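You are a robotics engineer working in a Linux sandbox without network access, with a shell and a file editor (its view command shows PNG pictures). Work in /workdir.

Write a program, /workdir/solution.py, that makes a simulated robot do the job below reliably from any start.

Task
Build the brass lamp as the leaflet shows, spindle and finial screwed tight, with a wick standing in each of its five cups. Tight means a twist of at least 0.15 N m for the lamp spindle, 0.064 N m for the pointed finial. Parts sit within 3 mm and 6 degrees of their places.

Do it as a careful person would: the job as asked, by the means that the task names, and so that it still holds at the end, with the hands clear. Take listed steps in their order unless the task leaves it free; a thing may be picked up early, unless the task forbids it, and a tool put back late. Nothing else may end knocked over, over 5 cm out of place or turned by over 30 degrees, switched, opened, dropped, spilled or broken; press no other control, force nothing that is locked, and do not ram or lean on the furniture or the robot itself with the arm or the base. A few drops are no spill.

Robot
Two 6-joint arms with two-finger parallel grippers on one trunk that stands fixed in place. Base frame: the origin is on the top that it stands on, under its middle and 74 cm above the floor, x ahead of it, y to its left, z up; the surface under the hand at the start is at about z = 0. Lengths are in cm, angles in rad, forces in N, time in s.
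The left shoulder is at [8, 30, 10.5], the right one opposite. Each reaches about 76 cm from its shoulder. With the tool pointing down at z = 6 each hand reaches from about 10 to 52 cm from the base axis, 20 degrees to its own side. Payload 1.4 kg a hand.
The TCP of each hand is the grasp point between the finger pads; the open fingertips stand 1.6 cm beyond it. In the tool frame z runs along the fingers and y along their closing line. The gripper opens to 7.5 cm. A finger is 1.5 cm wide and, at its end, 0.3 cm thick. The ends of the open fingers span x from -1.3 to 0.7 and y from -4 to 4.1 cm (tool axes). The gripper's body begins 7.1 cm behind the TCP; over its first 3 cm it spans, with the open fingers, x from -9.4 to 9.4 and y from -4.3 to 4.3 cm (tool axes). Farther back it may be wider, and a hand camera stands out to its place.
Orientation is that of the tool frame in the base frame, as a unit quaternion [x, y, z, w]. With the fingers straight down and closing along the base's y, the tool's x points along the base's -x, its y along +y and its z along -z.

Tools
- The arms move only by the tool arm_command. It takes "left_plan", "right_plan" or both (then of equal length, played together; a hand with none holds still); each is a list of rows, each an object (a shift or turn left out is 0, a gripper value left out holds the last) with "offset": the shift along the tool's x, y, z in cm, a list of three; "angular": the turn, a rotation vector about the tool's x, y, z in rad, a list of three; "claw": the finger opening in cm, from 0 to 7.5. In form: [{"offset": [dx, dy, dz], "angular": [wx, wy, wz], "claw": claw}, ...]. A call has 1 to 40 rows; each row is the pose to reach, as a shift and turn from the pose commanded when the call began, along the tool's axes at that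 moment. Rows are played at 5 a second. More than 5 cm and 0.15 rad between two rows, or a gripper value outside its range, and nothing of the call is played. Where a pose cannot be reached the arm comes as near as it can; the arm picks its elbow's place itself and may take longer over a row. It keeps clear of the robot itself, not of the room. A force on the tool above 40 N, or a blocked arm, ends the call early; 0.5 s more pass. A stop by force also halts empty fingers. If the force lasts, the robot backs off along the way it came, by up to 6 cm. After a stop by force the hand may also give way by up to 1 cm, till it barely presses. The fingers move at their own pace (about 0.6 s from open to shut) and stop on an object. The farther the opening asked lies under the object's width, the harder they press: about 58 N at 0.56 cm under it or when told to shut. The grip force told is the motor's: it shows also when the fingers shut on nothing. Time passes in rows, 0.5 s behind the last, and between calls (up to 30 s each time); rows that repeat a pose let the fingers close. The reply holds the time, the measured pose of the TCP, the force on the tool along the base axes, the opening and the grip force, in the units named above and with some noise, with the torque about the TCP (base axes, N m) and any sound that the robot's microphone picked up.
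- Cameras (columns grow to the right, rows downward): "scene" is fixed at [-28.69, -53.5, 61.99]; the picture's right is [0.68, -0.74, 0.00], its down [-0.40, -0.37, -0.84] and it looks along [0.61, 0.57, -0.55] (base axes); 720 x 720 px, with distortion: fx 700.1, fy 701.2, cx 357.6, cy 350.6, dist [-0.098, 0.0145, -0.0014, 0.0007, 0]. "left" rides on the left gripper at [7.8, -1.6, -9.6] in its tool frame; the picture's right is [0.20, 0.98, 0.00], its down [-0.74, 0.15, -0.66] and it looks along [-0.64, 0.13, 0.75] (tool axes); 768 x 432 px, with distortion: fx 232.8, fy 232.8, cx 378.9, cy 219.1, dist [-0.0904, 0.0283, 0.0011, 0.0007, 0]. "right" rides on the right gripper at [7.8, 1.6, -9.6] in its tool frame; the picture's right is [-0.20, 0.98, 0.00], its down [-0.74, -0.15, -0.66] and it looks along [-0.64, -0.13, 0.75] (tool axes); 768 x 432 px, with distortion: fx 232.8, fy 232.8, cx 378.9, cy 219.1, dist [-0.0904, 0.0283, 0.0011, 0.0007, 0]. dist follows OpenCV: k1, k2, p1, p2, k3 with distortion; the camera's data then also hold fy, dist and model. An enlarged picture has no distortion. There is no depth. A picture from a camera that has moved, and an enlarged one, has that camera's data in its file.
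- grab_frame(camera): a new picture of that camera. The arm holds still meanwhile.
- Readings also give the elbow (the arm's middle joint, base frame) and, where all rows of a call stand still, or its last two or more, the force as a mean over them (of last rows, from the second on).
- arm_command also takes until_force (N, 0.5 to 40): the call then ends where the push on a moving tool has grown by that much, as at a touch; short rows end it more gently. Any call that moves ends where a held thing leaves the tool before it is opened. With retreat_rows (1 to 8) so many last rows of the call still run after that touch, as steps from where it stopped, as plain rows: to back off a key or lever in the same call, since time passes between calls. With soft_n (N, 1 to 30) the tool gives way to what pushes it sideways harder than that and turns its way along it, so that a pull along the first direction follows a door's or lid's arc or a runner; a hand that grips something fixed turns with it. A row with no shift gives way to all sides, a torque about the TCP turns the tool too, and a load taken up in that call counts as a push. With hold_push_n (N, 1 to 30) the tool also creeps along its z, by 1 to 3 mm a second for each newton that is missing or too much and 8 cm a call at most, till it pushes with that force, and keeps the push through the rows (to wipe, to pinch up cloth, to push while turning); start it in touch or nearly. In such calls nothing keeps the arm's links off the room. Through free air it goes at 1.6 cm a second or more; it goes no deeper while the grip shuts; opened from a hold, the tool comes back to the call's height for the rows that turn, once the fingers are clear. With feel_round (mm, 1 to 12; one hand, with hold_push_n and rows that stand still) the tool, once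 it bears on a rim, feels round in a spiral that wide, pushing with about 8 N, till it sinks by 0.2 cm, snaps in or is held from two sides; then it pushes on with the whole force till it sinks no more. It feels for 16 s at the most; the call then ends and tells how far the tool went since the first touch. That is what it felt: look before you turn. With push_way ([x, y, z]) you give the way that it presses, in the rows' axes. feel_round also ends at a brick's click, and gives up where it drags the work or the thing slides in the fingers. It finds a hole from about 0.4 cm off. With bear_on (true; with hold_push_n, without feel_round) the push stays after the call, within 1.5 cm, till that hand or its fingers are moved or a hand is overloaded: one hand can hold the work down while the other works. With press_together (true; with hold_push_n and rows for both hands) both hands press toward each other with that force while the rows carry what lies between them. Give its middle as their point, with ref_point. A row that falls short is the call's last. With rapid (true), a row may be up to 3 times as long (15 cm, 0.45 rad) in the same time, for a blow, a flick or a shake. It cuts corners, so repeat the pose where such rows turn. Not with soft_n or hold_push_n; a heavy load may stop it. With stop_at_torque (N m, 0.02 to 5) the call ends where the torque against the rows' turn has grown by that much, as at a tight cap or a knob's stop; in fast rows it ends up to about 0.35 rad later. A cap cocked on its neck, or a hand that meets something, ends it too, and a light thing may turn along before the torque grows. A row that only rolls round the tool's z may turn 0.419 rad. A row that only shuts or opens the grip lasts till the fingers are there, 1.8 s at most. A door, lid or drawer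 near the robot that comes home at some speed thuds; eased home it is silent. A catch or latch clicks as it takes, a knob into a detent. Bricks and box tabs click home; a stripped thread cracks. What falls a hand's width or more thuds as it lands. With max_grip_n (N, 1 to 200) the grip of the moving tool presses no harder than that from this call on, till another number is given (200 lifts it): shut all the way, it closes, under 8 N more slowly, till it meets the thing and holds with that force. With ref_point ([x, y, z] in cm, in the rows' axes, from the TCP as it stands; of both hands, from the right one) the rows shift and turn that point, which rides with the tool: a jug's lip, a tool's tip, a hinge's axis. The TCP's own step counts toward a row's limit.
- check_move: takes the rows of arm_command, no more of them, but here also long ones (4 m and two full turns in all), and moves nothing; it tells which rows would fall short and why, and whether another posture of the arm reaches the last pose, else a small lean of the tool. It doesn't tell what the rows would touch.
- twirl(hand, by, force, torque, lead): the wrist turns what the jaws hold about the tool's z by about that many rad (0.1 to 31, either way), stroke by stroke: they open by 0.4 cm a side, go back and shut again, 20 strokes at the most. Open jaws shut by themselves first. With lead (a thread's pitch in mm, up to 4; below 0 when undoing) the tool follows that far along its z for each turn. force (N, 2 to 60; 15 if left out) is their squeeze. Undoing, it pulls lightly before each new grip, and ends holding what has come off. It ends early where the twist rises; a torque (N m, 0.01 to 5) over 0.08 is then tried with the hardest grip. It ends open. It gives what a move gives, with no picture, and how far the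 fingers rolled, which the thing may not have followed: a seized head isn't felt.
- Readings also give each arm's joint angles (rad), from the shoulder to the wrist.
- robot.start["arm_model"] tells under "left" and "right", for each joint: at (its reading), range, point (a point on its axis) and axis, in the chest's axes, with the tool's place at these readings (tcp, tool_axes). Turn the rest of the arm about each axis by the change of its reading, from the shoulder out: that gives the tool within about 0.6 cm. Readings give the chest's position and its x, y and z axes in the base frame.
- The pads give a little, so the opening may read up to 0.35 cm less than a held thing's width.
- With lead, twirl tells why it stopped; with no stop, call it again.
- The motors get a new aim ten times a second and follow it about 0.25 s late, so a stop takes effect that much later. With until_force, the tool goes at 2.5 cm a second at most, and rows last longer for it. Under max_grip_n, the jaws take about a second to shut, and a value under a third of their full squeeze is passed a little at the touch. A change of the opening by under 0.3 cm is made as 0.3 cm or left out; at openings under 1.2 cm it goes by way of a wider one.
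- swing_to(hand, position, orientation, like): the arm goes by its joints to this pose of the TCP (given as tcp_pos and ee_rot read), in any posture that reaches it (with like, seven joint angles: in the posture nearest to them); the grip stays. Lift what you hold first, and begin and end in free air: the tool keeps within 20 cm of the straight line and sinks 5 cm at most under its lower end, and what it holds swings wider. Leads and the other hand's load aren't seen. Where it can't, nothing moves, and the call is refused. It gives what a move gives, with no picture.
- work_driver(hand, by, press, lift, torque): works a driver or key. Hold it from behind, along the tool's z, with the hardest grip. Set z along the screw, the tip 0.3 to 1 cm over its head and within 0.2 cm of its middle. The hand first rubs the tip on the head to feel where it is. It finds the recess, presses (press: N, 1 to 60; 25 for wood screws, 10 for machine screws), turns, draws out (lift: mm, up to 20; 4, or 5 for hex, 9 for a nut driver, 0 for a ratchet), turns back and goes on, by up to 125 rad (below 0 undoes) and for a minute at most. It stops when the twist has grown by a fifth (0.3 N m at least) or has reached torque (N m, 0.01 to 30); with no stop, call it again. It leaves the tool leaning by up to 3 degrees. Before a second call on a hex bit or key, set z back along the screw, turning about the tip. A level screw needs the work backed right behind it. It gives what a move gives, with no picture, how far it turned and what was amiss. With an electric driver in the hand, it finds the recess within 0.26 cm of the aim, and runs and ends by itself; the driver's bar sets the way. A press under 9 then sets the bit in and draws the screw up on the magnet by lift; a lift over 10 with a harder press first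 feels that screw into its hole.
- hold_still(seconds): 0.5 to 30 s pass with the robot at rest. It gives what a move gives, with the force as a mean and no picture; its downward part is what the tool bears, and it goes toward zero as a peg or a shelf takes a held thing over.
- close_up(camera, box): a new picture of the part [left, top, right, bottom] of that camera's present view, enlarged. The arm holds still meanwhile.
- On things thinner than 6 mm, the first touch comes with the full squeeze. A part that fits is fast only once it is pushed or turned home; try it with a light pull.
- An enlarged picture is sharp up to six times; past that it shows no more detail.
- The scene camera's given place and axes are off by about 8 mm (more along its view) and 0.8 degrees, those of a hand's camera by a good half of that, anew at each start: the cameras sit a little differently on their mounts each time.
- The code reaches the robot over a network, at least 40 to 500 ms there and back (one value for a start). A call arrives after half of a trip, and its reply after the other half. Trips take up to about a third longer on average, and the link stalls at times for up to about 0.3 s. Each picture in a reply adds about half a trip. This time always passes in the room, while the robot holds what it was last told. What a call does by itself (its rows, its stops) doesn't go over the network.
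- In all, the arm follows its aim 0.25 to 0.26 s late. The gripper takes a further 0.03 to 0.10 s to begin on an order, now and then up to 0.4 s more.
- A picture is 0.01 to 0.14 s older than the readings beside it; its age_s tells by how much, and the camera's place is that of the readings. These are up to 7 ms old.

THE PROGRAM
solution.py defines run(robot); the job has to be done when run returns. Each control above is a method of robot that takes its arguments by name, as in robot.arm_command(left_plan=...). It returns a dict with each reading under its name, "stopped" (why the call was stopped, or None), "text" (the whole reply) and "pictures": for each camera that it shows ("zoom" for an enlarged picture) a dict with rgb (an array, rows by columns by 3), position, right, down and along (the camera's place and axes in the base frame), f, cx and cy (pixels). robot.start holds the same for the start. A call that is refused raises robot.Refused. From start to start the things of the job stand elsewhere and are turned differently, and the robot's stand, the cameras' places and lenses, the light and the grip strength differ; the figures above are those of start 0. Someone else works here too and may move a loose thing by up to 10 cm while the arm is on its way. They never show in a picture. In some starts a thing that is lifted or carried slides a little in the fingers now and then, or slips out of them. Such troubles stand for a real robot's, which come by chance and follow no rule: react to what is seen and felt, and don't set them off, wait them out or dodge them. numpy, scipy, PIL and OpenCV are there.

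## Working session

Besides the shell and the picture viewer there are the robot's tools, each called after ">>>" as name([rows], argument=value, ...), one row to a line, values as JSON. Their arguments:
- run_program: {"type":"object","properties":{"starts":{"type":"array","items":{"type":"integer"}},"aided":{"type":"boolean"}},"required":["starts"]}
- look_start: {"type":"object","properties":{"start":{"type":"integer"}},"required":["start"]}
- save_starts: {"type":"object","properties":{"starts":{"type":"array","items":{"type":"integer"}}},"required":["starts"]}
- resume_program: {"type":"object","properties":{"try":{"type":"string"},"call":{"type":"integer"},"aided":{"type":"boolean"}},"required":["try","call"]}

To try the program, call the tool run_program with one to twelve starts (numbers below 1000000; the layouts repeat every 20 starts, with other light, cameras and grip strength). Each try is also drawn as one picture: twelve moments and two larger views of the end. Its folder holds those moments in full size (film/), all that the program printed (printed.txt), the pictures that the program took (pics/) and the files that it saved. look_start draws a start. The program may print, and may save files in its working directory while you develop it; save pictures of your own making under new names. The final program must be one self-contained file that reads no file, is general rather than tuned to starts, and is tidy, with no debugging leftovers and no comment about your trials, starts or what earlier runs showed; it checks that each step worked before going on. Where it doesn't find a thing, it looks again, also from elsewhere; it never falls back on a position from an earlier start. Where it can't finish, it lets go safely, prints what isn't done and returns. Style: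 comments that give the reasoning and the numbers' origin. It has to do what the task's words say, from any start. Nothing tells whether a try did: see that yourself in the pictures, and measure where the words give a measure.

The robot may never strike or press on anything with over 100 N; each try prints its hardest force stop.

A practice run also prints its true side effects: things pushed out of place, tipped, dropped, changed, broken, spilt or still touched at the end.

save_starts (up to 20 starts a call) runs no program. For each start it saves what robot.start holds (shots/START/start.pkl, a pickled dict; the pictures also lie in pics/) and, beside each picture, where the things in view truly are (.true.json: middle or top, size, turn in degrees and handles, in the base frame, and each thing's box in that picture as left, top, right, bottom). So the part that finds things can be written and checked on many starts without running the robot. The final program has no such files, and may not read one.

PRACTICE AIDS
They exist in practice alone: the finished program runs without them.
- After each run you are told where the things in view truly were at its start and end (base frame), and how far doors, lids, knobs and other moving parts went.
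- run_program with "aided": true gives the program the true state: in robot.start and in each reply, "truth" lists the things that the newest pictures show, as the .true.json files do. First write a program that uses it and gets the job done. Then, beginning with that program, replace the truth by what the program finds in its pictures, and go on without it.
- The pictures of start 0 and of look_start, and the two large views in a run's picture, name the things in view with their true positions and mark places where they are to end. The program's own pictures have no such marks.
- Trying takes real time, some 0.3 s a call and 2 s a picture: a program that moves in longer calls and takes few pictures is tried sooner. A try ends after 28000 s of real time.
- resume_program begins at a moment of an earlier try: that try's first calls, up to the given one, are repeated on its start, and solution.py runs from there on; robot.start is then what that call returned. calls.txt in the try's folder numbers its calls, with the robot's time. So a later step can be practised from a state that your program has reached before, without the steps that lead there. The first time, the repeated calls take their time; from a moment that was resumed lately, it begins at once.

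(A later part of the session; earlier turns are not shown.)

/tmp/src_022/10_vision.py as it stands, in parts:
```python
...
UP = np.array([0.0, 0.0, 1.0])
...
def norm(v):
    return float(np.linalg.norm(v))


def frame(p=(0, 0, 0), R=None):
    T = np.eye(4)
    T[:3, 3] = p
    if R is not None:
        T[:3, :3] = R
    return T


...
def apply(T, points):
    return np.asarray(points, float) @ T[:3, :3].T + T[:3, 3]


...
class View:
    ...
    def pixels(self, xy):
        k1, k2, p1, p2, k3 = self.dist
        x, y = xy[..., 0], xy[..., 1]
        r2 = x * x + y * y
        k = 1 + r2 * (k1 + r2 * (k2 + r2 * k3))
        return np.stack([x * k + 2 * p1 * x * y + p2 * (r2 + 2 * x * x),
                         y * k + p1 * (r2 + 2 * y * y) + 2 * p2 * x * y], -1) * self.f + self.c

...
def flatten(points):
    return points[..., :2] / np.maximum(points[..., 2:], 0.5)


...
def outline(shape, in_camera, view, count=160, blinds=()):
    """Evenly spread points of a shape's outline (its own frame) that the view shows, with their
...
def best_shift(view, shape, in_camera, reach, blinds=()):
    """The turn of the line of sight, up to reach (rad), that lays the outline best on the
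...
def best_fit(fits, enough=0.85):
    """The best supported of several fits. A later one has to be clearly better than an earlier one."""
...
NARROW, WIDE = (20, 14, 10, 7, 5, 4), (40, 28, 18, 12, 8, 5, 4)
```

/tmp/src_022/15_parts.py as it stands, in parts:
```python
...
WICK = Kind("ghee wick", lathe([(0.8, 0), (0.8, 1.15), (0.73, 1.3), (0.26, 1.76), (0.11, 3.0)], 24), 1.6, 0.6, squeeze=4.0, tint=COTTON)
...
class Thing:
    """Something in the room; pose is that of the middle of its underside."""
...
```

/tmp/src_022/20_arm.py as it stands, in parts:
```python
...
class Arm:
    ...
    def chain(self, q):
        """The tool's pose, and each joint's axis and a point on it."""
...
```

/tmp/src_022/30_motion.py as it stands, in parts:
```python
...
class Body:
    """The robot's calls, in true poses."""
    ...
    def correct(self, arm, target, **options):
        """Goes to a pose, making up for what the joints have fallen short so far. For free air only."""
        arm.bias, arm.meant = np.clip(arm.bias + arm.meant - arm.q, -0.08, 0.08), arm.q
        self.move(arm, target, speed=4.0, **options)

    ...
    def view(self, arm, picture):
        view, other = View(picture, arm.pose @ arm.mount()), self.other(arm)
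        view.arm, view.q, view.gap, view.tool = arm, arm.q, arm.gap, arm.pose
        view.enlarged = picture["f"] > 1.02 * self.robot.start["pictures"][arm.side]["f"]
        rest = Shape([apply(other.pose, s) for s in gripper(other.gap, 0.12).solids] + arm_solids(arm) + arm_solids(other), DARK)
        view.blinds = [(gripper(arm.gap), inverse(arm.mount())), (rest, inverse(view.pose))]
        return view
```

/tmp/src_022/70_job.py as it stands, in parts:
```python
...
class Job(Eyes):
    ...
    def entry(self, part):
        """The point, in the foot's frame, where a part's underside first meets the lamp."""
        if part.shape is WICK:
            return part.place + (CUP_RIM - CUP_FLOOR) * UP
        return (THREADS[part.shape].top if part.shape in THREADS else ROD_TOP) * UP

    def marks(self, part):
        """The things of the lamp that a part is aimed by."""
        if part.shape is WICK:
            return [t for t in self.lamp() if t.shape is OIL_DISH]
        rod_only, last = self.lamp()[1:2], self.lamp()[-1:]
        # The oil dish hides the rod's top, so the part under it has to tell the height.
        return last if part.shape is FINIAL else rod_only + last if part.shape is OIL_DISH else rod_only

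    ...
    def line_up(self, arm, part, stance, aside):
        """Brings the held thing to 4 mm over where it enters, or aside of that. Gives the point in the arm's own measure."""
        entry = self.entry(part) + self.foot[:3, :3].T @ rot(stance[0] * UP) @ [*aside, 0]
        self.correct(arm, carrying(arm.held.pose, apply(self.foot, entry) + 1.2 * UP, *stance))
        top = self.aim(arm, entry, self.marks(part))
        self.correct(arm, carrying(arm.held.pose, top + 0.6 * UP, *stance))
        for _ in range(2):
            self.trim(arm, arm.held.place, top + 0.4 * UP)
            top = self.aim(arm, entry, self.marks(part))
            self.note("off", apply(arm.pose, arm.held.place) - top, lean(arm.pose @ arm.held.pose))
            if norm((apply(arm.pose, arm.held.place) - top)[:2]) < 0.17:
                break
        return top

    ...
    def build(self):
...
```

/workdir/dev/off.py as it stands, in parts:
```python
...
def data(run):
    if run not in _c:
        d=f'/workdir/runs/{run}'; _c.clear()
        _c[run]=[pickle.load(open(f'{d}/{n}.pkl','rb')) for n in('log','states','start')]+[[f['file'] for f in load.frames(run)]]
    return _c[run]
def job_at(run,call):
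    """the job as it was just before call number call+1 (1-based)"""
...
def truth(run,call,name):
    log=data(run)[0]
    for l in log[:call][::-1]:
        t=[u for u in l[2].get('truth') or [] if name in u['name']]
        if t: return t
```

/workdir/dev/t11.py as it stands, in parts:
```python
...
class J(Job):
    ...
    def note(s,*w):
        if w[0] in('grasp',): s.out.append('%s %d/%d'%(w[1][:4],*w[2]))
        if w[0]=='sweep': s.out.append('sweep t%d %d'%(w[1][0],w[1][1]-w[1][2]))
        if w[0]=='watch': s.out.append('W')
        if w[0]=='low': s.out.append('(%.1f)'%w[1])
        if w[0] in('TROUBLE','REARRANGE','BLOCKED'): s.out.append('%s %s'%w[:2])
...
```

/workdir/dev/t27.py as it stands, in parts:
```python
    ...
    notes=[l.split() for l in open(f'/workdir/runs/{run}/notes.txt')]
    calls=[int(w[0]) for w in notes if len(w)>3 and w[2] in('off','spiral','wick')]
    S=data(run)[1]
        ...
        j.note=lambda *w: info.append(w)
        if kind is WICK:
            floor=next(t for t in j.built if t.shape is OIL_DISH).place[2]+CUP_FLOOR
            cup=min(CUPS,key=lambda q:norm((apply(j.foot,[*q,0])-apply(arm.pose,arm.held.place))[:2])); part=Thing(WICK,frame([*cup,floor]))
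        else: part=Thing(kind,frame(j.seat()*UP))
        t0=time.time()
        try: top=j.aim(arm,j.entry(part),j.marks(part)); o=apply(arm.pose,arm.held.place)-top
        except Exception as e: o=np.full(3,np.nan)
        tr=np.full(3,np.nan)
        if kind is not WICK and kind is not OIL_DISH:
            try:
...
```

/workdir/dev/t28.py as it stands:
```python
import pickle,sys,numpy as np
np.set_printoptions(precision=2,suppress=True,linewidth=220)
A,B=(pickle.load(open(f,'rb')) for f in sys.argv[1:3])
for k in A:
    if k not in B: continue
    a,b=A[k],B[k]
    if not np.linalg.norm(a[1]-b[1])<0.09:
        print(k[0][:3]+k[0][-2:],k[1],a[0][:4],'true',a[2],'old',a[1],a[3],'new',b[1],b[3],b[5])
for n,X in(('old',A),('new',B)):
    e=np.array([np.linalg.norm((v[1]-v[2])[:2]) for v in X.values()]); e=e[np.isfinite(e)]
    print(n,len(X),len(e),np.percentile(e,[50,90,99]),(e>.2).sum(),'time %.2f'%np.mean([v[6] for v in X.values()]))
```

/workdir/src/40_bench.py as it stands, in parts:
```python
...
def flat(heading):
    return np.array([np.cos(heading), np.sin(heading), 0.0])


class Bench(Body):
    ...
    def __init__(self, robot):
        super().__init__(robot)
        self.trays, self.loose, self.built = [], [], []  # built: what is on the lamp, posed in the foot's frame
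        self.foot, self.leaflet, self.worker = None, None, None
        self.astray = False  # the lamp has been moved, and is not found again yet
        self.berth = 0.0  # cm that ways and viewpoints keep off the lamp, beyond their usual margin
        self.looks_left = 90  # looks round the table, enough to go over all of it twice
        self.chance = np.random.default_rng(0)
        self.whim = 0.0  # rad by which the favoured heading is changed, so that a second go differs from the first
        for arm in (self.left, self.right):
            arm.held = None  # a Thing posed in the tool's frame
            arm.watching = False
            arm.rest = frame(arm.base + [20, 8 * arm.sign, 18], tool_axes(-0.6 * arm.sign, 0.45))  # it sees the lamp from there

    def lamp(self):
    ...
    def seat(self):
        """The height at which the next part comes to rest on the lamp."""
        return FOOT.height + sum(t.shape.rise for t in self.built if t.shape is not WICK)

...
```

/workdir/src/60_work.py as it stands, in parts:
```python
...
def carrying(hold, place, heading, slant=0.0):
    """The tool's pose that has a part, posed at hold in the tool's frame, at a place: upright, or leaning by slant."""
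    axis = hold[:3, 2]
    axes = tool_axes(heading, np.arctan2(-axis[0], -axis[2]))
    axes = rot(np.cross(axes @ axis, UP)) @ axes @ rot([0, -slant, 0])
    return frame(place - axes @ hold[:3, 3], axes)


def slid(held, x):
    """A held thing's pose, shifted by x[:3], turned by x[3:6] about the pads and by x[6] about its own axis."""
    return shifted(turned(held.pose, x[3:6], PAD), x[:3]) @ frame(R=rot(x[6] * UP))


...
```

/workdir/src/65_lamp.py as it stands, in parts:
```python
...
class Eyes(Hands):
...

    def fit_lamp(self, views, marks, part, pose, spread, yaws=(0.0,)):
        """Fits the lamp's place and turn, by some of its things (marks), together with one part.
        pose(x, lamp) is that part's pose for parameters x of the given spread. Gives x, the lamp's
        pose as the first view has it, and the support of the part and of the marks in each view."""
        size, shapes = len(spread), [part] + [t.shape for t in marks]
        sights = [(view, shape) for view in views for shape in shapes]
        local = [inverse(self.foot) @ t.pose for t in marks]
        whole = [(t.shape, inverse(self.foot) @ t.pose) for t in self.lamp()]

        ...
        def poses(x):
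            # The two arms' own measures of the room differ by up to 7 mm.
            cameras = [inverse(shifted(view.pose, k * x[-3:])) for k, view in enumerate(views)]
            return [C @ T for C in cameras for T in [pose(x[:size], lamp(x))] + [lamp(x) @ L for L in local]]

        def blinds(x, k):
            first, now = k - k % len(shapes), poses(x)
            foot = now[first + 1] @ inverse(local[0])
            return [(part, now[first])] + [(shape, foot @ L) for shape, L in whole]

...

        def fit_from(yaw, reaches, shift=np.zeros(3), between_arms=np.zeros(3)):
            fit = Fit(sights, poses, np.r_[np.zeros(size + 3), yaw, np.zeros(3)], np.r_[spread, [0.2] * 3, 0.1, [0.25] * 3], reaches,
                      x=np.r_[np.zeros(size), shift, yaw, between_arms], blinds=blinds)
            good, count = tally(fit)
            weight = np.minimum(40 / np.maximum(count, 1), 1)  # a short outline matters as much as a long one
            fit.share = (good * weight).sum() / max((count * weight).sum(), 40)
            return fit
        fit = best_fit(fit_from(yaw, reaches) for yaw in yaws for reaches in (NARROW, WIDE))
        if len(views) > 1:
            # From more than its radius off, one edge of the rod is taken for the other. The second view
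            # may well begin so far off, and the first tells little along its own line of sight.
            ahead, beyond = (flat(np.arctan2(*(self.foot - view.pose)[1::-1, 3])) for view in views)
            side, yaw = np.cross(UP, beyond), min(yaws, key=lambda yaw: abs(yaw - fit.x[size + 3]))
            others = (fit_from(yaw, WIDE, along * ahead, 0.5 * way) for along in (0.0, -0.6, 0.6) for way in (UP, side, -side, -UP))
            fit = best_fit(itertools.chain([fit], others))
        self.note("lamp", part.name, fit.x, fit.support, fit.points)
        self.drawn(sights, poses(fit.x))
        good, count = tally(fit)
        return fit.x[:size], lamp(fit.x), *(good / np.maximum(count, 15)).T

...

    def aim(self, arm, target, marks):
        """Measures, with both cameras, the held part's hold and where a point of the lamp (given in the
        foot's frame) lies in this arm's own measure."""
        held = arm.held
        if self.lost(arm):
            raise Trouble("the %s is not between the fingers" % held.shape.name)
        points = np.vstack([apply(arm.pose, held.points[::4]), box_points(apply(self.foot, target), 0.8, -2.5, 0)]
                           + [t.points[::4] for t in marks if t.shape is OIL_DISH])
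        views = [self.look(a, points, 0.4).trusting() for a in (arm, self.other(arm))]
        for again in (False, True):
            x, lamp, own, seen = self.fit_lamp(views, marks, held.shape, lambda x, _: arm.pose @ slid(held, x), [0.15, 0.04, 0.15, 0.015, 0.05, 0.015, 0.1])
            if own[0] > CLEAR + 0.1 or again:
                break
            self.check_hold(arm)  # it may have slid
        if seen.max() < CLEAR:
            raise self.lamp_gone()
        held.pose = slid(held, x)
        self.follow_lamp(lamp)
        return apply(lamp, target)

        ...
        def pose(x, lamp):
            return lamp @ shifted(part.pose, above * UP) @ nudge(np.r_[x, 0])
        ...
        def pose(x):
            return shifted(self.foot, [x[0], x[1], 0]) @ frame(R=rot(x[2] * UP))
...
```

```bash
cd /workdir; python3 - <<'E'
import sys; sys.path.insert(0,'dev'); from sub import *
sub('src/65_lamp.py','''        def fit_from(yaw, reaches, shift=np.zeros(3), between_arms=np.zeros(3)):''','''        def fit_from(yaw, reaches, shift, skew):''',
'x=np.r_[np.zeros(size), shift, yaw, between_arms]','x=np.r_[np.zeros(size), shift, yaw, skew]',
'''        fit = best_fit(fit_from(yaw, reaches) for yaw in yaws for reaches in (NARROW, WIDE))
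''','''        arm, still = views[0].arm, np.zeros(3)
        fit = best_fit(fit_from(yaw, reaches, still, arm.skew) for yaw in yaws for reaches in (NARROW, WIDE))
''',
'''            others = (fit_from(yaw, WIDE, along * ahead, 0.5 * way) for along in (0.0, -0.6, 0.6) for way in (UP, side, -side, -UP))
            fit = best_fit(itertools.chain([fit], others))
''','''            others = (fit_from(yaw, WIDE, along * ahead, 0.5 * way) for along in (0.0, -0.6, 0.6) for way in (still, UP, side, -side, -UP))
            if fit.share < 0.85:
                other = best_fit(others)
                fit = other if other.share > fit.share + 0.08 else fit  # among so many, one is a little better by chance
            arm.skew = fit.x[-3:]
''')
sub('src/40_bench.py','''            arm.watching = False
            arm.rest''','''            arm.watching = False
            arm.skew = np.zeros(3)  # by how much the other arm's measure of the room last differed from this one's
            arm.rest''')
sub('dev/t27.py',"calls=[int(w[0]) for w in notes if len(w)>3 and w[2] in('off','spiral','wick')]","calls=sorted({int(w[0]) for w in notes if len(w)>3 and w[2]=='lamp'}); log=data(run)[0]; sk={'left':np.zeros(3),'right':np.zeros(3)}; skip={int(w[0]) for w in notes if len(w)>3 and w[2] in('entered','hold')}; calls=[c for c in calls if c not in skip and log[c-1][0]==log[c-2][0]=='close_up']; prev=None",
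"        t0=time.time()\n","        t0=time.time(); arm.skew=sk[arm.side]\n        if prev and prev[0]==kind.name and c-prev[1]<7: j.foot=prev[2]\n",
"        tr=np.full(3,np.nan)\n","        tr=np.full(3,np.nan); sk[arm.side]=arm.skew; prev=(kind.name,c,j.foot)\n")
E
export OMP_NUM_THREADS=1; R1="022_start43 022_start30 022_start45 022_start44"; R2="022_start42 021_start54 021_start58 021_start40 020_start32"
(python3 dev/t27.py src /tmp/n1.pkl $R1; python3 dev/t27.py /tmp/src_022 /tmp/old.pkl $R1 $R2 )> /tmp/o1 2>&1 &
python3 dev/t27.py src /tmp/n2.pkl $R2 > /tmp/o2 2>&1; wait; tail -n 4 /tmp/o1 /tmp/o2; python3 -c "
import pickle
pickle.dump({**pickle.load(open('/tmp/n1.pkl','rb')),**pickle.load(open('/tmp/n2.pkl','rb'))},open('/tmp/new2.pkl','wb'))"; python3 dev/t28.py /tmp/old.pkl /tmp/new2.pkl | grep -v "old \[nan.*new \[nan" | grep -v "^02243 5[2-9]"
```

```text
==> /tmp/o1 <==

==> /tmp/o2 <==
02243 639 lamp true [-0.2  -0.2   1.05] old [-0.1  -0.06  1.15] [0.96 0.86 0.31 0.29] new [-0.09 -0.02  0.99] [0.92 1.   0.28 0.28] [0.26 0.11 0.29]
02243 647 lamp true [ 0.   -0.1   0.35] old [ 0.04 -0.14  0.39] [0.95 0.97 0.4  0.47] new [ 0.07 -0.05  0.39] [0.93 0.98 0.89 0.6 ] [ 0.09 -0.14  1.11]
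02243 663 lamp true [ 0.    0.   -0.45] old [-0.07 -0.15 -0.36] [0.81 1.   0.35 0.61] new [ 0.   -0.01 -0.37] [0.87 1.   0.91 0.63] [ 0.04 -0.17  1.13]
02243 1108 ghee true [nan nan nan] old [ 0.03  0.07 -0.47] [0.96 0.99 0.99 0.97] new [-0.02  0.01 -0.43] [0.94 0.99 0.   0.98] [-0.23  0.03  0.16]
02230 157 drip true [-0.1 -0.1  0.4] old [-0.12 -0.08  0.2 ] [0.89 0.96 0.4  0.9 ] new [-0.12 -0.08  0.35] [0.89 1.   0.42 0.83] [0.18 0.06 0.12]
02230 469 lamp true [ 0.   -0.5   0.45] old [-0.09 -0.44  0.34] [1.   0.94 0.91 0.65] new [-0.09 -0.44  0.44] [1.   0.98 0.9  0.82] [-0.22 -0.18  0.41]
02230 495 lamp true [-0.2  -0.4   0.55] old [-0.21 -0.36  0.32] [0.99 0.88 0.9  0.62] new [-0.21 -0.36  0.51] [0.99 0.96 0.91 0.84] [-0.26 -0.08  0.36]
02230 587 lamp true [-0.4  -0.1   1.05] old [-0.49 -0.03  1.09] [0.95 1.   0.98 0.8 ] new [-0.15 -0.08  0.97] [0.93 1.   0.95 0.68] [ 0.26 -0.19 -0.05]
02230 592 lamp true [ 0.   -0.1   0.35] old [-0.07 -0.02  0.38] [0.92 1.   1.   0.65] new [ 0.25 -0.07  0.35] [0.94 1.   0.75 0.74] [ 0.27 -0.1  -0.03]
02230 595 lamp true [ 0.    0.   -0.65] old [-0.08  0.01 -0.61] [0.9  1.   0.7  0.96] new [ 0.25 -0.04 -0.61] [0.94 0.94 0.67 0.87] [ 0.21 -0.1  -0.08]
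02245 303 wide true [0.  0.1 0.9] old [0.06 0.12 1.02] [0.76 0.93 0.81 0.82] new [0.06 0.11 1.2 ] [0.76 0.93 0.8  0.83] [ 0.09 -0.01 -0.01]
02245 710 ghee true [nan nan nan] old [-0.01  0.26  1.59] [0.49 1.   0.23 0.63] new [-0.14  0.14  1.18] [0.88 1.   0.89 0.69] [-0.16  0.19  0.37]
02245 715 ghee true [nan nan nan] old [-0.   -0.19  0.56] [0.   0.99 0.48 0.63] new [-0.03 -0.23  0.06] [0.   0.99 0.91 0.69] [-0.22  0.24  0.33]
02244 171 drip true [0.  0.1 0.6] old [0.06 0.15 0.66] [0.97 1.   0.5  0.78] new [0.04 0.16 0.49] [1.   1.   0.35 0.81] [0.01 0.12 0.14]
02244 279 flut true [-0.2  0.3  0.8] old [-0.25  0.27  0.8 ] [0.72 0.82 0.58 0.78] new [-0.12  0.18  0.8 ] [0.81 0.83 1.   0.81] [-0.05 -0.07  0.01]
02242 864 ghee true [nan nan nan] old [-0.04 -0.25  0.58] [0.95 0.97 0.88 0.94] new [ 0.   -0.09  0.56] [1.   0.97 0.55 0.9 ] [-0.2  -0.05  0.01]
02154 927 ghee true [nan nan nan] old [-0.04 -0.22 -0.07] [0.97 0.97 0.47 0.72] new [-0.1  -0.33 -0.06] [0.97 0.97 1.   0.7 ] [-0.32  0.25  0.25]
02154 940 ghee true [nan nan nan] old [-0.05 -0.11 -0.05] [0.98 0.97 0.32 0.72] new [-0.21 -0.39 -0.02] [0.97 0.97 1.   0.7 ] [-0.39  0.29  0.24]
02154 945 ghee true [nan nan nan] old [-0.36 -0.21  0.48] [0.99 0.98 0.45 0.72] new [-0.41 -0.32  0.5 ] [0.98 0.99 0.52 0.76] [-0.24  0.23  0.3 ]
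02154 1067 ghee true [nan nan nan] old [-0.28 -0.31  0.91] [0.96 0.98 0.39 0.62] new [-0.37 -0.45  1.01] [0.98 0.95 0.6  0.37] [-0.02  0.19 -0.02]
02158 230 vase true [-0.1  0.1  0.9] old [-0.05  0.14  0.87] [0.96 0.92 0.93 0.95] new [-0.05  0.14  1.06] [0.96 0.88 0.94 0.93] [0.01 0.04 0.14]
02158 235 vase true [0.  0.  0.5] old [0.02 0.05 0.45] [0.96 0.86 0.94 0.96] new [0.02 0.04 0.69] [0.96 0.88 0.95 0.91] [0.03 0.08 0.11]
02158 267 flut true [0. 0. 1.] old [-0.02  0.01  0.98] [0.87 0.91 0.96 0.92] new [-0.02  0.01  1.18] [0.85 0.88 0.96 0.85] [0.13 0.07 0.11]
02158 271 flut true [-0.1  0.   0.4] old [-0.07  0.02  0.34] [0.89 0.87 0.94 0.93] new [-0.07  0.01  0.57] [0.86 0.93 0.93 0.87] [0.13 0.01 0.1 ]
02140 803 ghee true [nan nan nan] old [-0.13  0.15  1.68] [0.9  0.39 0.45 0.71] new [-0.07  0.09  1.32] [0.92 1.   0.7  0.69] [-0.4  -0.1   0.42]
old 482 270 [0.06 0.13 0.77] 17 time 0.33
new 482 270 [0.06 0.11 0.22] 4 time 1.38
```

```bash
cd /workdir; python3 - <<'E'
import sys; sys.path.insert(0,'dev'); from sub import *
cut('src/65_lamp.py','''        arm, still = views[0].arm''','''        self.note("lamp"''','''        arm, still = views[0].arm, np.zeros(3)
        fit = best_fit(fit_from(yaw, reaches, still, arm.skew) for yaw in yaws for reaches in (NARROW, WIDE))
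        if len(views) > 1:
            if afresh or fit.share < 0.6:
                # From more than its radius off, one edge of the rod is taken for the other. The second view
                # may well begin so far off, and the first tells little along its own line of sight.
                ahead, beyond = (flat(np.arctan2(*(self.foot - view.pose)[1::-1, 3])) for view in views)
                side, yaw = np.cross(UP, beyond), min(yaws, key=lambda yaw: abs(yaw - fit.x[size + 3]))
                others = [fit_from(yaw, WIDE, along * ahead, 0.5 * way) for along in (0.0, -0.6, 0.6) for way in (still, UP, side, -side, -UP)]
                fit = max([fit] + others, key=lambda fit: fit.share)
            arm.skew = fit.x[-3:]
''')
sub('src/65_lamp.py','spread, yaws=(0.0,)):','spread, yaws=(0.0,), afresh=False):','def aim(self, arm, target, marks):','def aim(self, arm, target, marks, afresh=False):',
'''held.shape, lambda x, _: arm.pose @ slid(held, x), [0.15, 0.04, 0.15, 0.015, 0.05, 0.015, 0.1])''','''held.shape, lambda x, _: arm.pose @ slid(held, x),
                                               [0.15, 0.04, 0.15, 0.015, 0.05, 0.015, 0.1], afresh=afresh)''')
sub('src/70_job.py','''        top = self.aim(arm, entry, self.marks(part))
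        self.correct(arm, carrying(arm.held.pose, top + 0.6''','''        top = self.aim(arm, entry, self.marks(part), afresh=True)
        self.correct(arm, carrying(arm.held.pose, top + 0.6''')
sub('dev/t27.py',"try: top=j.aim(arm,j.entry(part),j.marks(part));","first=not any(int(w[0])==c and w[2] in('off','spiral','wick') for w in notes if len(w)>2)\n        try: top=j.aim(arm,j.entry(part),j.marks(part),*([first] if 'tmp' not in src else []));",
"        w=next(","""        if kind is WICK:
            try:
                f=np.array(truth(run,c,'foot')[0]['centre']); d=truth(run,c,'oil')[0]; p=apply(arm.pose,arm.held.place)
                k=min((np.array(t['centre']) for t in truth(run,c,'wick')),key=lambda t:norm(t-p))
                tr=min((k-np.r_[f[:2]+5.24*flat(np.radians(d['yaw']+18+72*i))[:2],18.5] for i in range(5)),key=norm)
                if norm(tr)>2: tr=tr*np.nan
            except Exception: pass
        w=next(""","prev=None","prev=None; skip-={int(w[0]) for w in notes if len(w)>3 and w[2]=='lamp' and w[3]=='zzz'}")
E
export OMP_NUM_THREADS=1; R1="022_start43 022_start30 022_start45 022_start44"; R2="022_start42 021_start54 021_start58 021_start40 020_start32"
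(python3 dev/t27.py src /tmp/n1.pkl $R1; python3 dev/t27.py /tmp/src_022 /tmp/old.pkl $R1 $R2 )> /tmp/o1 2>&1 &
python3 dev/t27.py src /tmp/n2.pkl $R2 > /tmp/o2 2>&1; wait; tail -n 4 /tmp/o1 /tmp/o2; python3 -c "
import pickle
pickle.dump({**pickle.load(open('/tmp/n1.pkl','rb')),**pickle.load(open('/tmp/n2.pkl','rb'))},open('/tmp/new2.pkl','wb'))"; python3 dev/t28.py /tmp/old.pkl /tmp/new2.pkl | grep -v "old \[nan.*new \[nan" | grep -v "^02243 5[2-9]"
```

```text
==> /tmp/o1 <==

==> /tmp/o2 <==
02243 639 lamp true [-0.2  -0.2   1.05] old [-0.1  -0.06  1.15] [0.96 0.86 0.31 0.29] new [-0.11 -0.05  1.03] [0.94 1.   0.31 0.29] [-0.02 -0.09  0.26]
02243 647 lamp true [ 0.   -0.1   0.35] old [ 0.04 -0.14  0.39] [0.95 0.97 0.4  0.47] new [ 0.07 -0.04  0.39] [0.93 0.98 0.9  0.7 ] [ 0.09 -0.13  1.11]
02243 663 lamp true [ 0.    0.   -0.45] old [-0.07 -0.15 -0.36] [0.81 1.   0.35 0.61] new [ 0.02 -0.01 -0.37] [0.9  1.   0.88 0.72] [-0.03 -0.12  1.14]
02243 1108 ghee true [ 0.1   0.34 -0.5 ] old [ 0.03  0.07 -0.47] [0.96 0.99 0.99 0.97] new [-0.02  0.01 -0.43] [0.94 0.99 0.   0.98] [-0.23  0.03  0.16]
02230 157 drip true [-0.1 -0.1  0.4] old [-0.12 -0.08  0.2 ] [0.89 0.96 0.4  0.9 ] new [-0.12 -0.08  0.36] [0.89 1.   0.42 0.89] [0.18 0.07 0.11]
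02230 469 lamp true [ 0.   -0.5   0.45] old [-0.09 -0.44  0.34] [1.   0.94 0.91 0.65] new [-0.09 -0.44  0.44] [1.   0.98 0.9  0.82] [-0.22 -0.18  0.41]
02230 495 lamp true [-0.2  -0.4   0.55] old [-0.21 -0.36  0.32] [0.99 0.88 0.9  0.62] new [-0.21 -0.36  0.51] [0.99 0.97 0.91 0.78] [-0.28 -0.08  0.36]
02230 909 ghee true [-0.18  0.02  1.3 ] old [-0.16  0.03  1.33] [0.   1.   0.21 0.87] new [-0.25  0.07  1.33] [0.   1.   0.31 0.87] [ 0.21 -0.13 -0.11]
02245 710 ghee true [-0.04  0.13  1.1 ] old [-0.01  0.26  1.59] [0.49 1.   0.23 0.63] new [-0.14  0.14  1.18] [0.88 1.   0.89 0.69] [-0.16  0.19  0.37]
02245 715 ghee true [-0.04 -0.17  0.  ] old [-0.   -0.19  0.56] [0.   0.99 0.48 0.63] new [-0.03 -0.23  0.07] [0.   0.99 0.91 0.68] [-0.22  0.24  0.33]
02245 719 ghee true [-0.04 -0.17 -0.4 ] old [-0.03 -0.22  0.14] [0.   0.98 0.51 0.67] new [ 0.12 -0.04  0.26] [0.   0.98 0.53 0.66] [-0.26  0.26  0.24]
02244 153 drip true [0.  0.  1.2] old [-0.02  0.04  1.1 ] [1.   0.96 0.33 0.77] new [-0.01  0.04  1.27] [0.99 1.   0.35 0.86] [-0.1  -0.06  0.11]
02244 166 drip true [-0.1  0.2  1.1] old [-0.01  0.25  1.  ] [1.   1.   0.32 0.77] new [-0.01  0.24  1.13] [1.   1.   0.36 0.79] [-0.1   0.05  0.1 ]
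02244 171 drip true [0.  0.1 0.6] old [0.06 0.15 0.66] [0.97 1.   0.5  0.78] new [0.04 0.16 0.49] [1.   1.   0.35 0.81] [0.01 0.12 0.14]
02244 279 flut true [-0.2  0.3  0.8] old [-0.25  0.27  0.8 ] [0.72 0.82 0.58 0.78] new [-0.12  0.18  0.8 ] [0.81 0.83 1.   0.81] [-0.05 -0.07  0.01]
02242 864 ghee true [-0.03 -0.1   0.5 ] old [-0.04 -0.25  0.58] [0.95 0.97 0.88 0.94] new [ 0.   -0.09  0.56] [1.   0.97 0.55 0.9 ] [-0.2  -0.05  0.01]
02154 927 ghee true [-0.14 -0.32 -0.1 ] old [-0.04 -0.22 -0.07] [0.97 0.97 0.47 0.72] new [-0.1  -0.33 -0.06] [0.97 0.97 1.   0.7 ] [-0.32  0.25  0.25]
02154 940 ghee true [-0.24 -0.32 -0.1 ] old [-0.05 -0.11 -0.05] [0.98 0.97 0.32 0.72] new [-0.21 -0.4  -0.02] [0.97 0.97 1.   0.7 ] [-0.39  0.29  0.23]
02154 945 ghee true [-0.54 -0.52  0.4 ] old [-0.36 -0.21  0.48] [0.99 0.98 0.45 0.72] new [-0.42 -0.33  0.5 ] [0.98 0.99 0.56 0.75] [-0.25  0.24  0.31]
02158 153 drip true [-0.2  0.2  0.9] old [-0.07  0.18  0.98] [0.9  0.85 0.52 0.85] new [-0.12  0.22  1.11] [0.9  0.83 0.59 0.91] [0.13 0.12 0.11]
02158 235 vase true [0.  0.  0.5] old [0.02 0.05 0.45] [0.96 0.86 0.94 0.96] new [0.02 0.05 0.69] [0.96 0.88 0.93 0.91] [0.06 0.14 0.11]
02158 271 flut true [-0.1  0.   0.4] old [-0.07  0.02  0.34] [0.89 0.87 0.94 0.93] new [-0.07  0.02  0.57] [0.86 0.91 0.94 0.89] [0.15 0.03 0.09]
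02140 177 drip true [-0.2  0.1  0.8] old [-0.11  0.13  0.71] [0.9  0.93 0.69 0.87] new [-0.11  0.13  0.89] [0.9  0.9  0.71 0.88] [ 0.1   0.13 -0.05]
02140 803 ghee true [-0.12  0.01  1.3 ] old [-0.13  0.15  1.68] [0.9  0.39 0.45 0.71] new [-0.07  0.09  1.32] [0.92 1.   0.7  0.69] [-0.4  -0.1   0.42]
02032 198 vase true [0.  0.  1.1] old [ 0.03 -0.04  1.12] [0.97 0.87 0.98 0.83] new [ 0.41 -0.29  1.19] [0.97 0.92 0.98 0.89] [-0.01  0.14  0.07]
02032 202 vase true [-0.1  0.   0.5] old [-0.12 -0.01  0.5 ] [0.98 0.92 0.96 0.83] new [ 0.25 -0.26  0.58] [0.97 0.97 0.98 0.8 ] [0.08 0.25 0.03]
02032 205 vase true [ 0.1  0.  -0.5] old [ 0.03  0.06 -0.45] [0.91 0.97 0.94 0.77] new [ 0.4  -0.19 -0.45] [0.9  0.94 0.92 0.79] [0.07 0.31 0.06]
old 482 429 [0.08 0.22 0.76] 49 time 0.31
new 482 429 [0.07 0.19 0.36] 36 time 1.32
```

```bash
cd /workdir; cat > dev/t29.py <<'E'
import sys,time; sys.path.insert(0,'/workdir/dev'); from off import *
globals().update(build('/workdir/src')); ims=[]
def drawn(self,sights,poses):
    d={}
    for (v,s),C in zip(sights,poses):
        im=d.setdefault(id(v),v.smooth[:,:,::-1].astype(np.uint8).copy()); p,n=outline(s,C,v,120)
        if len(p):
            for u in v.pixels(flatten(apply(C,p))): cv2.circle(im,tuple((u*16).astype(int).tolist()),12,(0,255,0),-1,cv2.LINE_AA,4)
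    ims.append(np.hstack([i[::-1,::-1] for i in d.values()]))
Body.drawn=drawn
for a in sys.argv[1:]:
    run,c=a.split(':'); c=int(c); j=job_at(run,c-2); arm=j.left if j.left.held else j.right; part=Thing(arm.held.shape,frame(j.seat()*UP))
    j.note=print; top=j.aim(arm,j.entry(part),j.marks(part),True); print(apply(arm.pose,arm.held.place)-top)
cv2.imwrite('/tmp/m.png',np.vstack(ims))
E
python3 dev/t29.py 020_start32:198 021_start58:235 022_start43:639
```

```text
lamp vase piece [-0.03  0.01  0.04 -0.   -0.01  0.    0.01 -0.48  0.17  0.05 -0.02 -0.01  0.14  0.07] [0.97 0.92 0.98 0.89] [118  55  89  35]
[ 0.41 -0.29  1.19]
lamp vase piece [ 0.01  0.   -0.   -0.   -0.    0.   -0.03 -0.    0.02  0.25  0.01  0.01  0.05  0.12] [0.96 0.91 0.95 0.96] [116  53  94  38]
[0.02 0.04 0.45]
lamp lamp spindle [-0.03  0.    0.03 -0.   -0.01  0.    0.   -0.02 -0.09  0.19 -0.01 -0.02 -0.09  0.26] [0.94 1.   0.31 0.29] [ 96 100  88 107]
[-0.11 -0.05  1.03]
```

View /tmp/m.png

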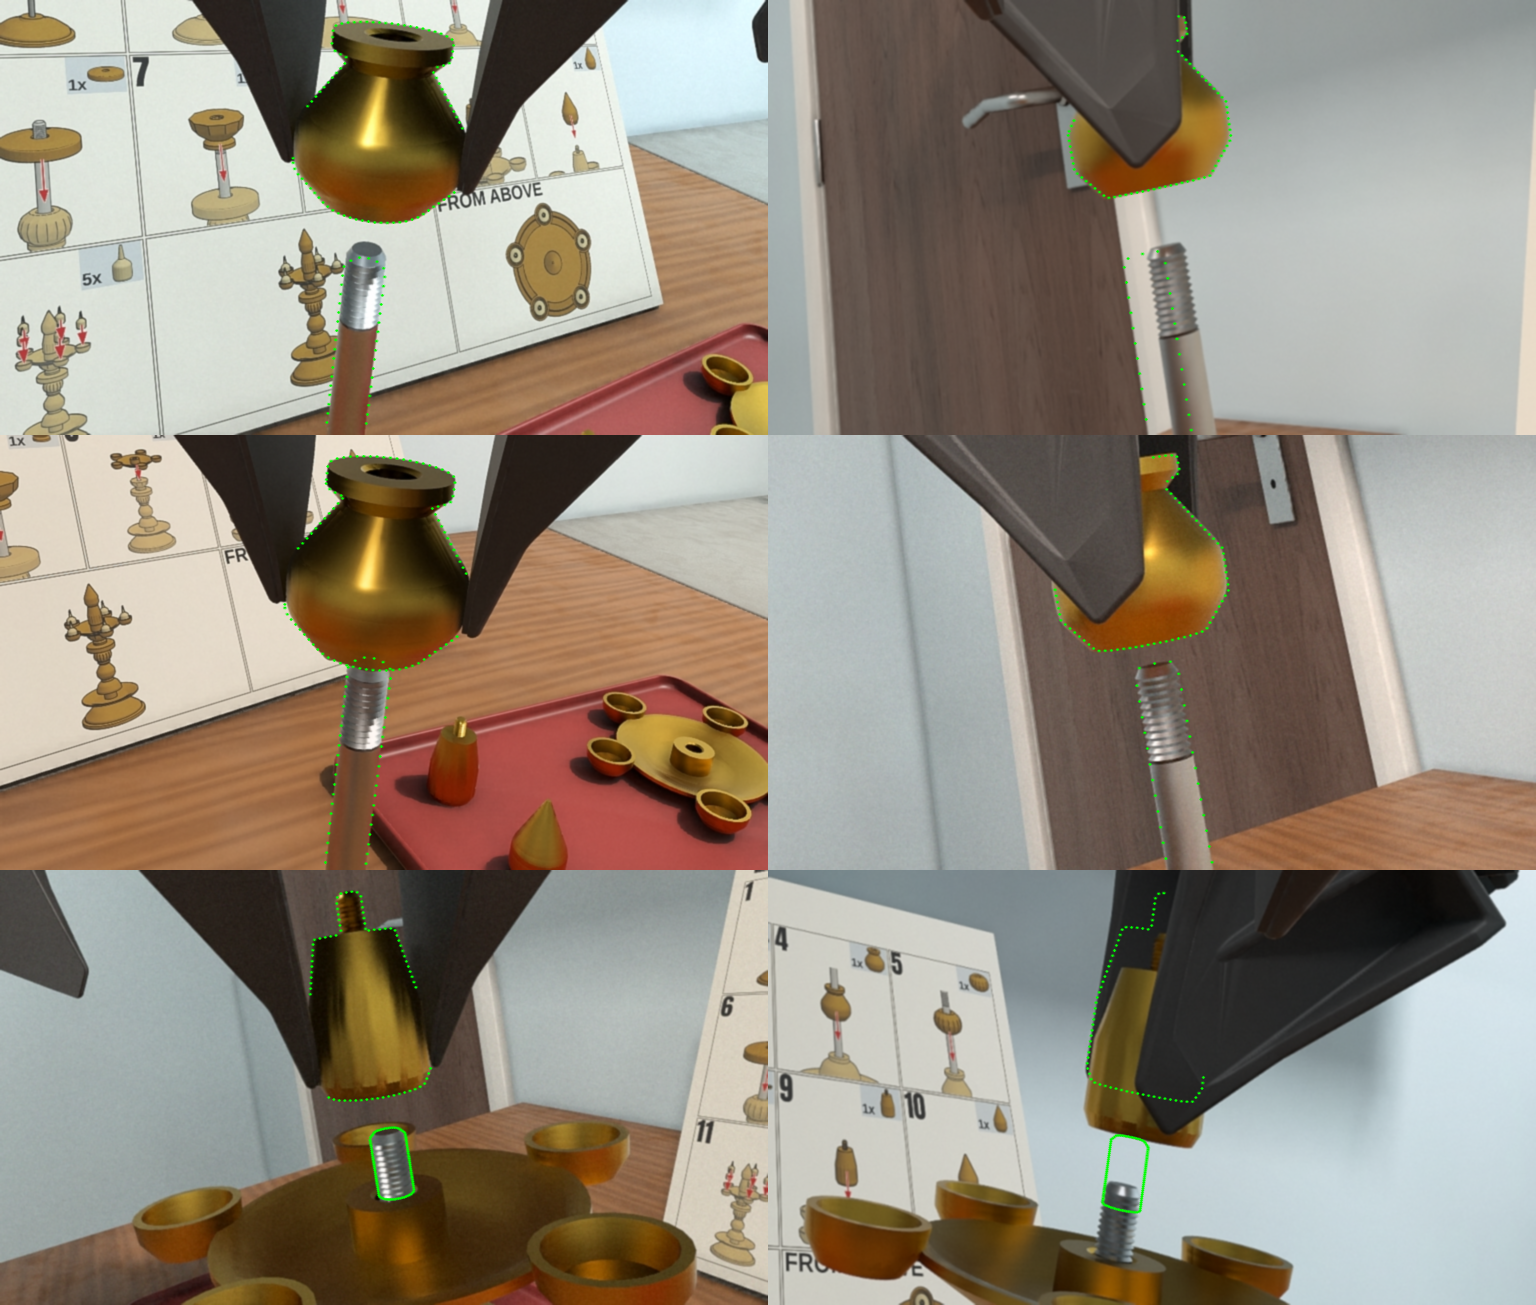

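```bash
cd /workdir; python3 - <<'E'
import sys; sys.path.insert(0,'dev'); from sub import *
cut('src/65_lamp.py','''        if len(views) > 1:
            if afresh''','''        self.note("lamp"''','''        if len(views) > 1:
            if afresh or fit.share < 0.6:
                # From more than its radius off, one edge of the rod is taken for the other. The second view
                # may well begin so far off, and the first tells little along its own line of sight.
                ahead, yaw = flat(np.arctan2(*(self.foot - views[0].pose)[1::-1, 3])), min(yaws, key=lambda yaw: abs(yaw - fit.x[size + 3]))
                x = np.r_[np.zeros(size + 3), yaw, still]
                skews = [arm.skew, still] + [views[1].pose[:3, :3] @ (C - best_shift(views[1], shape, C, 1.4 / norm(C[:3, 3]), blinds(x, k))[0])[:3, 3]
                                             for k, ((view, shape), C) in enumerate(zip(sights, poses(x))) if view is views[1] and shape.tint is not None]
                others = [fit_from(yaw, WIDE, along * ahead, skew) for along in (0.0, -0.6, 0.6) for skew in skews]
                # Upright edges in the room behind can pass for the rod's, so a far move has to earn its keep.
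                fit = max([fit] + others, key=lambda fit: fit.share - 0.1 * norm(fit.x[size:size + 2]))
            arm.skew = fit.x[-3:]
''')
sub('src/65_lamp.py','differ by up to 7 mm.','differ by some millimetres, in odd postures by a centimetre.')
E
export OMP_NUM_THREADS=1; R1="022_start43 022_start30 022_start45 022_start44"; R2="022_start42 021_start54 021_start58 021_start40 020_start32"
(python3 dev/t27.py src /tmp/n1.pkl $R1 )> /tmp/o1 2>&1 &
python3 dev/t27.py src /tmp/n2.pkl $R2 > /tmp/o2 2>&1; wait; tail -n 4 /tmp/o1 /tmp/o2; python3 -c "
import pickle
pickle.dump({**pickle.load(open('/tmp/n1.pkl','rb')),**pickle.load(open('/tmp/n2.pkl','rb'))},open('/tmp/new2.pkl','wb'))"; python3 dev/t28.py /tmp/old.pkl /tmp/new2.pkl | grep -v "old \[nan.*new \[nan" | grep -v "^02243 5[2-9]"
cat >> dev/t28.py <<'E'
if len(sys.argv)>3:
  for k,b in B.items():
    if np.linalg.norm((b[1]-b[2])[:2])>.2: print(k[0][:3]+k[0][-2:],k[1],b[0][:4],'true',b[2],'new',b[1],b[3],b[4])
E
```

```text
==> /tmp/o1 <==

==> /tmp/o2 <==
02243 639 lamp true [-0.2  -0.2   1.05] old [-0.1  -0.06  1.15] [0.96 0.86 0.31 0.29] new [-0.17 -0.15  1.09] [0.92 1.   0.9  0.74] [0.04 0.02 1.18]
02243 647 lamp true [ 0.   -0.1   0.35] old [ 0.04 -0.14  0.39] [0.95 0.97 0.4  0.47] new [ 0.07 -0.05  0.39] [0.93 0.97 0.89 0.63] [ 0.09 -0.14  1.11]
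02243 663 lamp true [ 0.    0.   -0.45] old [-0.07 -0.15 -0.36] [0.81 1.   0.35 0.61] new [ 0.01 -0.01 -0.37] [0.87 1.   0.91 0.67] [ 0.04 -0.14  1.14]
02243 1108 ghee true [ 0.1   0.34 -0.5 ] old [ 0.03  0.07 -0.47] [0.96 0.99 0.99 0.97] new [-0.02  0.01 -0.43] [0.94 0.99 0.   0.98] [-0.23  0.03  0.16]
02230 157 drip true [-0.1 -0.1  0.4] old [-0.12 -0.08  0.2 ] [0.89 0.96 0.4  0.9 ] new [-0.12 -0.08  0.36] [0.89 1.   0.42 0.86] [0.18 0.06 0.12]
02230 469 lamp true [ 0.   -0.5   0.45] old [-0.09 -0.44  0.34] [1.   0.94 0.91 0.65] new [-0.09 -0.44  0.44] [1.   0.98 0.9  0.82] [-0.22 -0.18  0.41]
02230 495 lamp true [-0.2  -0.4   0.55] old [-0.21 -0.36  0.32] [0.99 0.88 0.9  0.62] new [-0.21 -0.36  0.51] [0.99 0.96 0.91 0.78] [-0.27 -0.09  0.36]
02245 710 ghee true [-0.04  0.13  1.1 ] old [-0.01  0.26  1.59] [0.49 1.   0.23 0.63] new [-0.14  0.14  1.18] [0.88 1.   0.89 0.69] [-0.16  0.19  0.37]
02245 715 ghee true [-0.04 -0.17  0.  ] old [-0.   -0.19  0.56] [0.   0.99 0.48 0.63] new [-0.03 -0.23  0.07] [0.   0.99 0.91 0.68] [-0.22  0.24  0.33]
02244 153 drip true [0.  0.  1.2] old [-0.02  0.04  1.1 ] [1.   0.96 0.33 0.77] new [-0.01  0.04  1.27] [0.99 1.   0.36 0.82] [-0.1  -0.06  0.11]
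02244 171 drip true [0.  0.1 0.6] old [0.06 0.15 0.66] [0.97 1.   0.5  0.78] new [0.04 0.16 0.49] [1.   1.   0.35 0.78] [0.01 0.12 0.14]
02244 279 flut true [-0.2  0.3  0.8] old [-0.25  0.27  0.8 ] [0.72 0.82 0.58 0.78] new [-0.12  0.18  0.8 ] [0.81 0.83 1.   0.81] [-0.05 -0.07  0.01]
02154 927 ghee true [-0.14 -0.32 -0.1 ] old [-0.04 -0.22 -0.07] [0.97 0.97 0.47 0.72] new [-0.1  -0.33 -0.06] [0.97 0.97 1.   0.7 ] [-0.32  0.25  0.25]
02154 940 ghee true [-0.24 -0.32 -0.1 ] old [-0.05 -0.11 -0.05] [0.98 0.97 0.32 0.72] new [-0.21 -0.39 -0.02] [0.97 0.97 1.   0.71] [-0.39  0.29  0.24]
02154 945 ghee true [-0.54 -0.52  0.4 ] old [-0.36 -0.21  0.48] [0.99 0.98 0.45 0.72] new [-0.42 -0.33  0.5 ] [0.98 0.99 0.56 0.75] [-0.25  0.24  0.31]
02158 235 vase true [0.  0.  0.5] old [0.02 0.05 0.45] [0.96 0.86 0.94 0.96] new [0.02 0.05 0.69] [0.96 0.88 0.93 0.91] [0.06 0.14 0.11]
02158 271 flut true [-0.1  0.   0.4] old [-0.07  0.02  0.34] [0.89 0.87 0.94 0.93] new [-0.07  0.02  0.57] [0.86 0.91 0.94 0.87] [0.15 0.03 0.09]
02140 177 drip true [-0.2  0.1  0.8] old [-0.11  0.13  0.71] [0.9  0.93 0.69 0.87] new [-0.11  0.13  0.89] [0.9  0.9  0.71 0.88] [ 0.1   0.13 -0.05]
02140 769 ghee true [-0.02  0.06  0.8 ] old [-0.11  0.04  0.95] [0.96 0.92 0.76 0.74] new [-0.06  0.07  0.86] [0.99 0.93 0.53 0.62] [-0.5   0.02  0.46]
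02140 803 ghee true [-0.12  0.01  1.3 ] old [-0.13  0.15  1.68] [0.9  0.39 0.45 0.71] new [-0.07  0.09  1.32] [0.92 1.   0.7  0.69] [-0.4  -0.1   0.42]
02032 230 flut true [-0.4  0.3  0.9] old [-0.47  0.29  0.99] [0.72 0.96 0.65 0.77] new [-0.1   0.03  0.87] [0.73 0.93 0.66 0.78] [ 0.36  0.05 -0.04]
02032 235 flut true [0.2 0.  0.4] old [0.16 0.01 0.5 ] [0.72 0.97 0.65 0.8 ] new [ 0.52 -0.24  0.32] [0.69 0.75 0.67 0.67] [ 0.35  0.02 -0.1 ]
02032 238 flut true [-0.1  0.  -0.6] old [-0.14  0.03 -0.54] [0.71 0.91 0.61 0.88] new [ 0.23 -0.21 -0.56] [0.72 0.85 0.63 0.76] [ 0.36  0.13 -0.07]
old 482 429 [0.08 0.22 0.76] 49 time 0.31
new 482 429 [0.07 0.18 0.36] 35 time 1.08
```

```bash
cd /workdir; python3 - <<'E'
import sys; sys.path.insert(0,'dev'); from sub import *
sub('src/65_lamp.py','fit.share - 0.1 * norm(fit.x[size:size + 2]))','fit.share - 0.1 * (norm(fit.x[size:size + 2]) + norm(fit.x[-3:])))')
E
export OMP_NUM_THREADS=1; R1="022_start43 022_start30 022_start45 022_start44"; R2="022_start42 021_start54 021_start58 021_start40 020_start32"
(python3 dev/t27.py src /tmp/n1.pkl $R1 )> /tmp/o1 2>&1 &
python3 dev/t27.py src /tmp/n2.pkl $R2 > /tmp/o2 2>&1; wait; tail -n 4 /tmp/o1 /tmp/o2; python3 -c "
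import pickle
pickle.dump({**pickle.load(open('/tmp/n1.pkl','rb')),**pickle.load(open('/tmp/n2.pkl','rb'))},open('/tmp/new3.pkl','wb'))"; python3 dev/t28.py /tmp/new2.pkl /tmp/new3.pkl 1 | grep -v "old \[nan.*new \[nan" | cut -c1-170
```

```text
==> /tmp/o1 <==

==> /tmp/o2 <==
02158 153 drip true [-0.2  0.2  0.9] old [-0.07  0.18  0.98] [0.91 0.85 0.54 0.86] new [-0.16  0.24  1.13] [0.9  0.87 0.5  0.89] [ 0.03 -0.06  0.11]
old 482 429 [0.07 0.18 0.36] 35 time 1.08
new 482 429 [0.07 0.18 0.36] 35 time 1.04
02243 1036 ghee true [ 0.1   0.24 -0.4 ] new [ 0.09 -0.   -0.32] [0.98 0.98 0.23 0.97] [ 62 108  13 113]
02243 1062 ghee true [-0.12  0.04  1.3 ] new [-0.22 -0.19  1.37] [0.91 0.98 0.79 0.94] [ 88  88  58 108]
02243 1100 ghee true [-0.1  -0.06  1.1 ] new [-0.09 -0.27  1.07] [0.97 0.99 0.72 0.95] [ 31  77  54 100]
02243 1105 ghee true [0.   0.24 0.5 ] new [-0.    0.02  0.52] [0.87 0.99 0.93 0.99] [39 79 54 97]
02243 1108 ghee true [ 0.1   0.34 -0.5 ] new [-0.02  0.01 -0.43] [0.94 0.99 0.   0.98] [31 77  4 93]
02230 956 ghee true [0.21 0.09 1.2 ] new [-0.02 -0.01  1.21] [0.97 0.99 0.79 0.55] [ 90 108  62 106]
02230 991 ghee true [ 0.17 -0.41  0.8 ] new [-0.01 -0.5   0.89] [0.9  0.97 0.63 0.58] [60 92 61 92]
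02245 745 ghee true [-0.04  0.07  1.1 ] new [-0.25  0.01  1.25] [0.88 0.99 0.91 0.61] [ 93 103  69 111]
02244 835 ghee true [-0.28 -0.16  0.2 ] new [-0.09 -0.06  0.24] [0.97 0.93 0.63 0.94] [ 95 116  15 112]
02244 839 ghee true [-0.08 -0.16 -0.4 ] new [ 0.13 -0.06 -0.42] [0.85 0.96 0.2  0.95] [ 62 114   9 111]
02242 871 ghee true [ 0.07  0.2  -0.5 ] new [-0.03 -0.03 -0.46] [0.97 1.   1.   0.93] [62 98  6 98]
02242 898 ghee true [-0.36  0.06  1.1 ] new [-0.42 -0.23  1.15] [0.92 0.98 0.91 0.94] [ 39  83  55 101]
02242 903 ghee true [0.04 0.26 0.5 ] new [-0.    0.04  0.59] [0.86 0.97 0.89 0.93] [ 29  86  54 101]
02242 906 ghee true [ 0.14  0.26 -0.3 ] new [ 0.01  0.03 -0.28] [1.   0.99 1.   0.93] [14 86 13 94]
02242 932 ghee true [-0.11  0.05  0.9 ] new [-0.23 -0.11  1.02] [0.97 0.94 0.83 0.92] [91 78 29 92]
02242 937 ghee true [0.19 0.15 0.5 ] new [ 0.04 -0.01  0.54] [0.99 0.95 0.88 0.91] [90 82 25 88]
02242 940 ghee true [ 0.09  0.05 -0.5 ] new [-0.05 -0.2  -0.43] [1.   0.98 0.84 0.91] [61 84  4 84]
02154 876 ghee true [ 0.11 -0.12 -0.5 ] new [-0.05  0.02 -0.36] [0.98 0.95 0.88 0.85] [ 62 111   6 112]
02154 906 ghee true [-0.34 -0.42  0.6 ] new [-0.2  -0.23  0.6 ] [0.97 0.94 0.5  0.76] [ 90 123  27 119]
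02154 911 ghee true [-0.24 -0.32  0.7 ] new [-0.03 -0.05  0.72] [0.89 0.95 0.41 0.73] [ 91 113  30 120]
02154 919 ghee true [-0.24 -0.42  0.8 ] new [-0.09 -0.27  0.83] [0.9  0.93 0.49 0.78] [ 89 118  25 120]
02154 924 ghee true [-0.14 -0.32  0.4 ] new [ 0.02 -0.1   0.45] [0.98 0.98 0.6  0.75] [ 89 120  28 118]
02154 932 ghee true [-0.24 -0.62  0.6 ] new [-0.04 -0.28  0.6 ] [0.97 0.95 0.49 0.76] [ 87 124  29 120]
02154 937 ghee true [-0.24 -0.32  0.6 ] new [-0.02 -0.07  0.6 ] [0.93 0.98 0.52 0.74] [ 89 121  29 119]
02154 945 ghee true [-0.54 -0.52  0.4 ] new [-0.42 -0.33  0.5 ] [0.98 0.99 0.56 0.75] [ 89 122  22 119]
02154 950 ghee true [-0.34 -0.32  0.5 ] new [-0.1  -0.03  0.49] [0.98 0.97 0.52 0.76] [ 88 119  29 117]
02154 953 ghee true [-0.04 -0.02 -0.5 ] new [ 0.14  0.16 -0.42] [0.98 0.96 0.45 0.68] [ 61 120   8 117]
02154 1070 ghee true [0.04 0.03 0.6 ] new [-0.1  -0.12  0.47] [0.98 0.95 0.52 0.54] [74 84 33 83]
02158 782 ghee true [-0.02  0.06  1.1 ] new [-0.19 -0.12  1.19] [0.94 0.97 0.8  0.64] [ 90 120  55  94]
02158 863 ghee true [0.18 0.17 0.3 ] new [0.04 0.   0.43] [0.82 0.93 0.77 0.51] [46 87 50 81]
02158 866 ghee true [ 0.18  0.07 -0.6 ] new [-0.01 -0.2  -0.54] [0.99 0.9  0.5  0.45] [41 91  2 73]
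02158 900 ghee true [ 0.17  0.13 -0.5 ] new [ 0.05 -0.04 -0.49] [1.   0.95 0.92 0.55] [60 78 12 82]
02032 230 flut true [-0.4  0.3  0.9] new [-0.1   0.03  0.87] [0.73 0.93 0.66 0.78] [98 65 83 51]
02032 235 flut true [0.2 0.  0.4] new [ 0.52 -0.24  0.32] [0.69 0.75 0.67 0.67] [97 62 79 52]
02032 238 flut true [-0.1  0.  -0.6] new [ 0.23 -0.21 -0.56] [0.72 0.85 0.63 0.76] [100  41  78  44]
```

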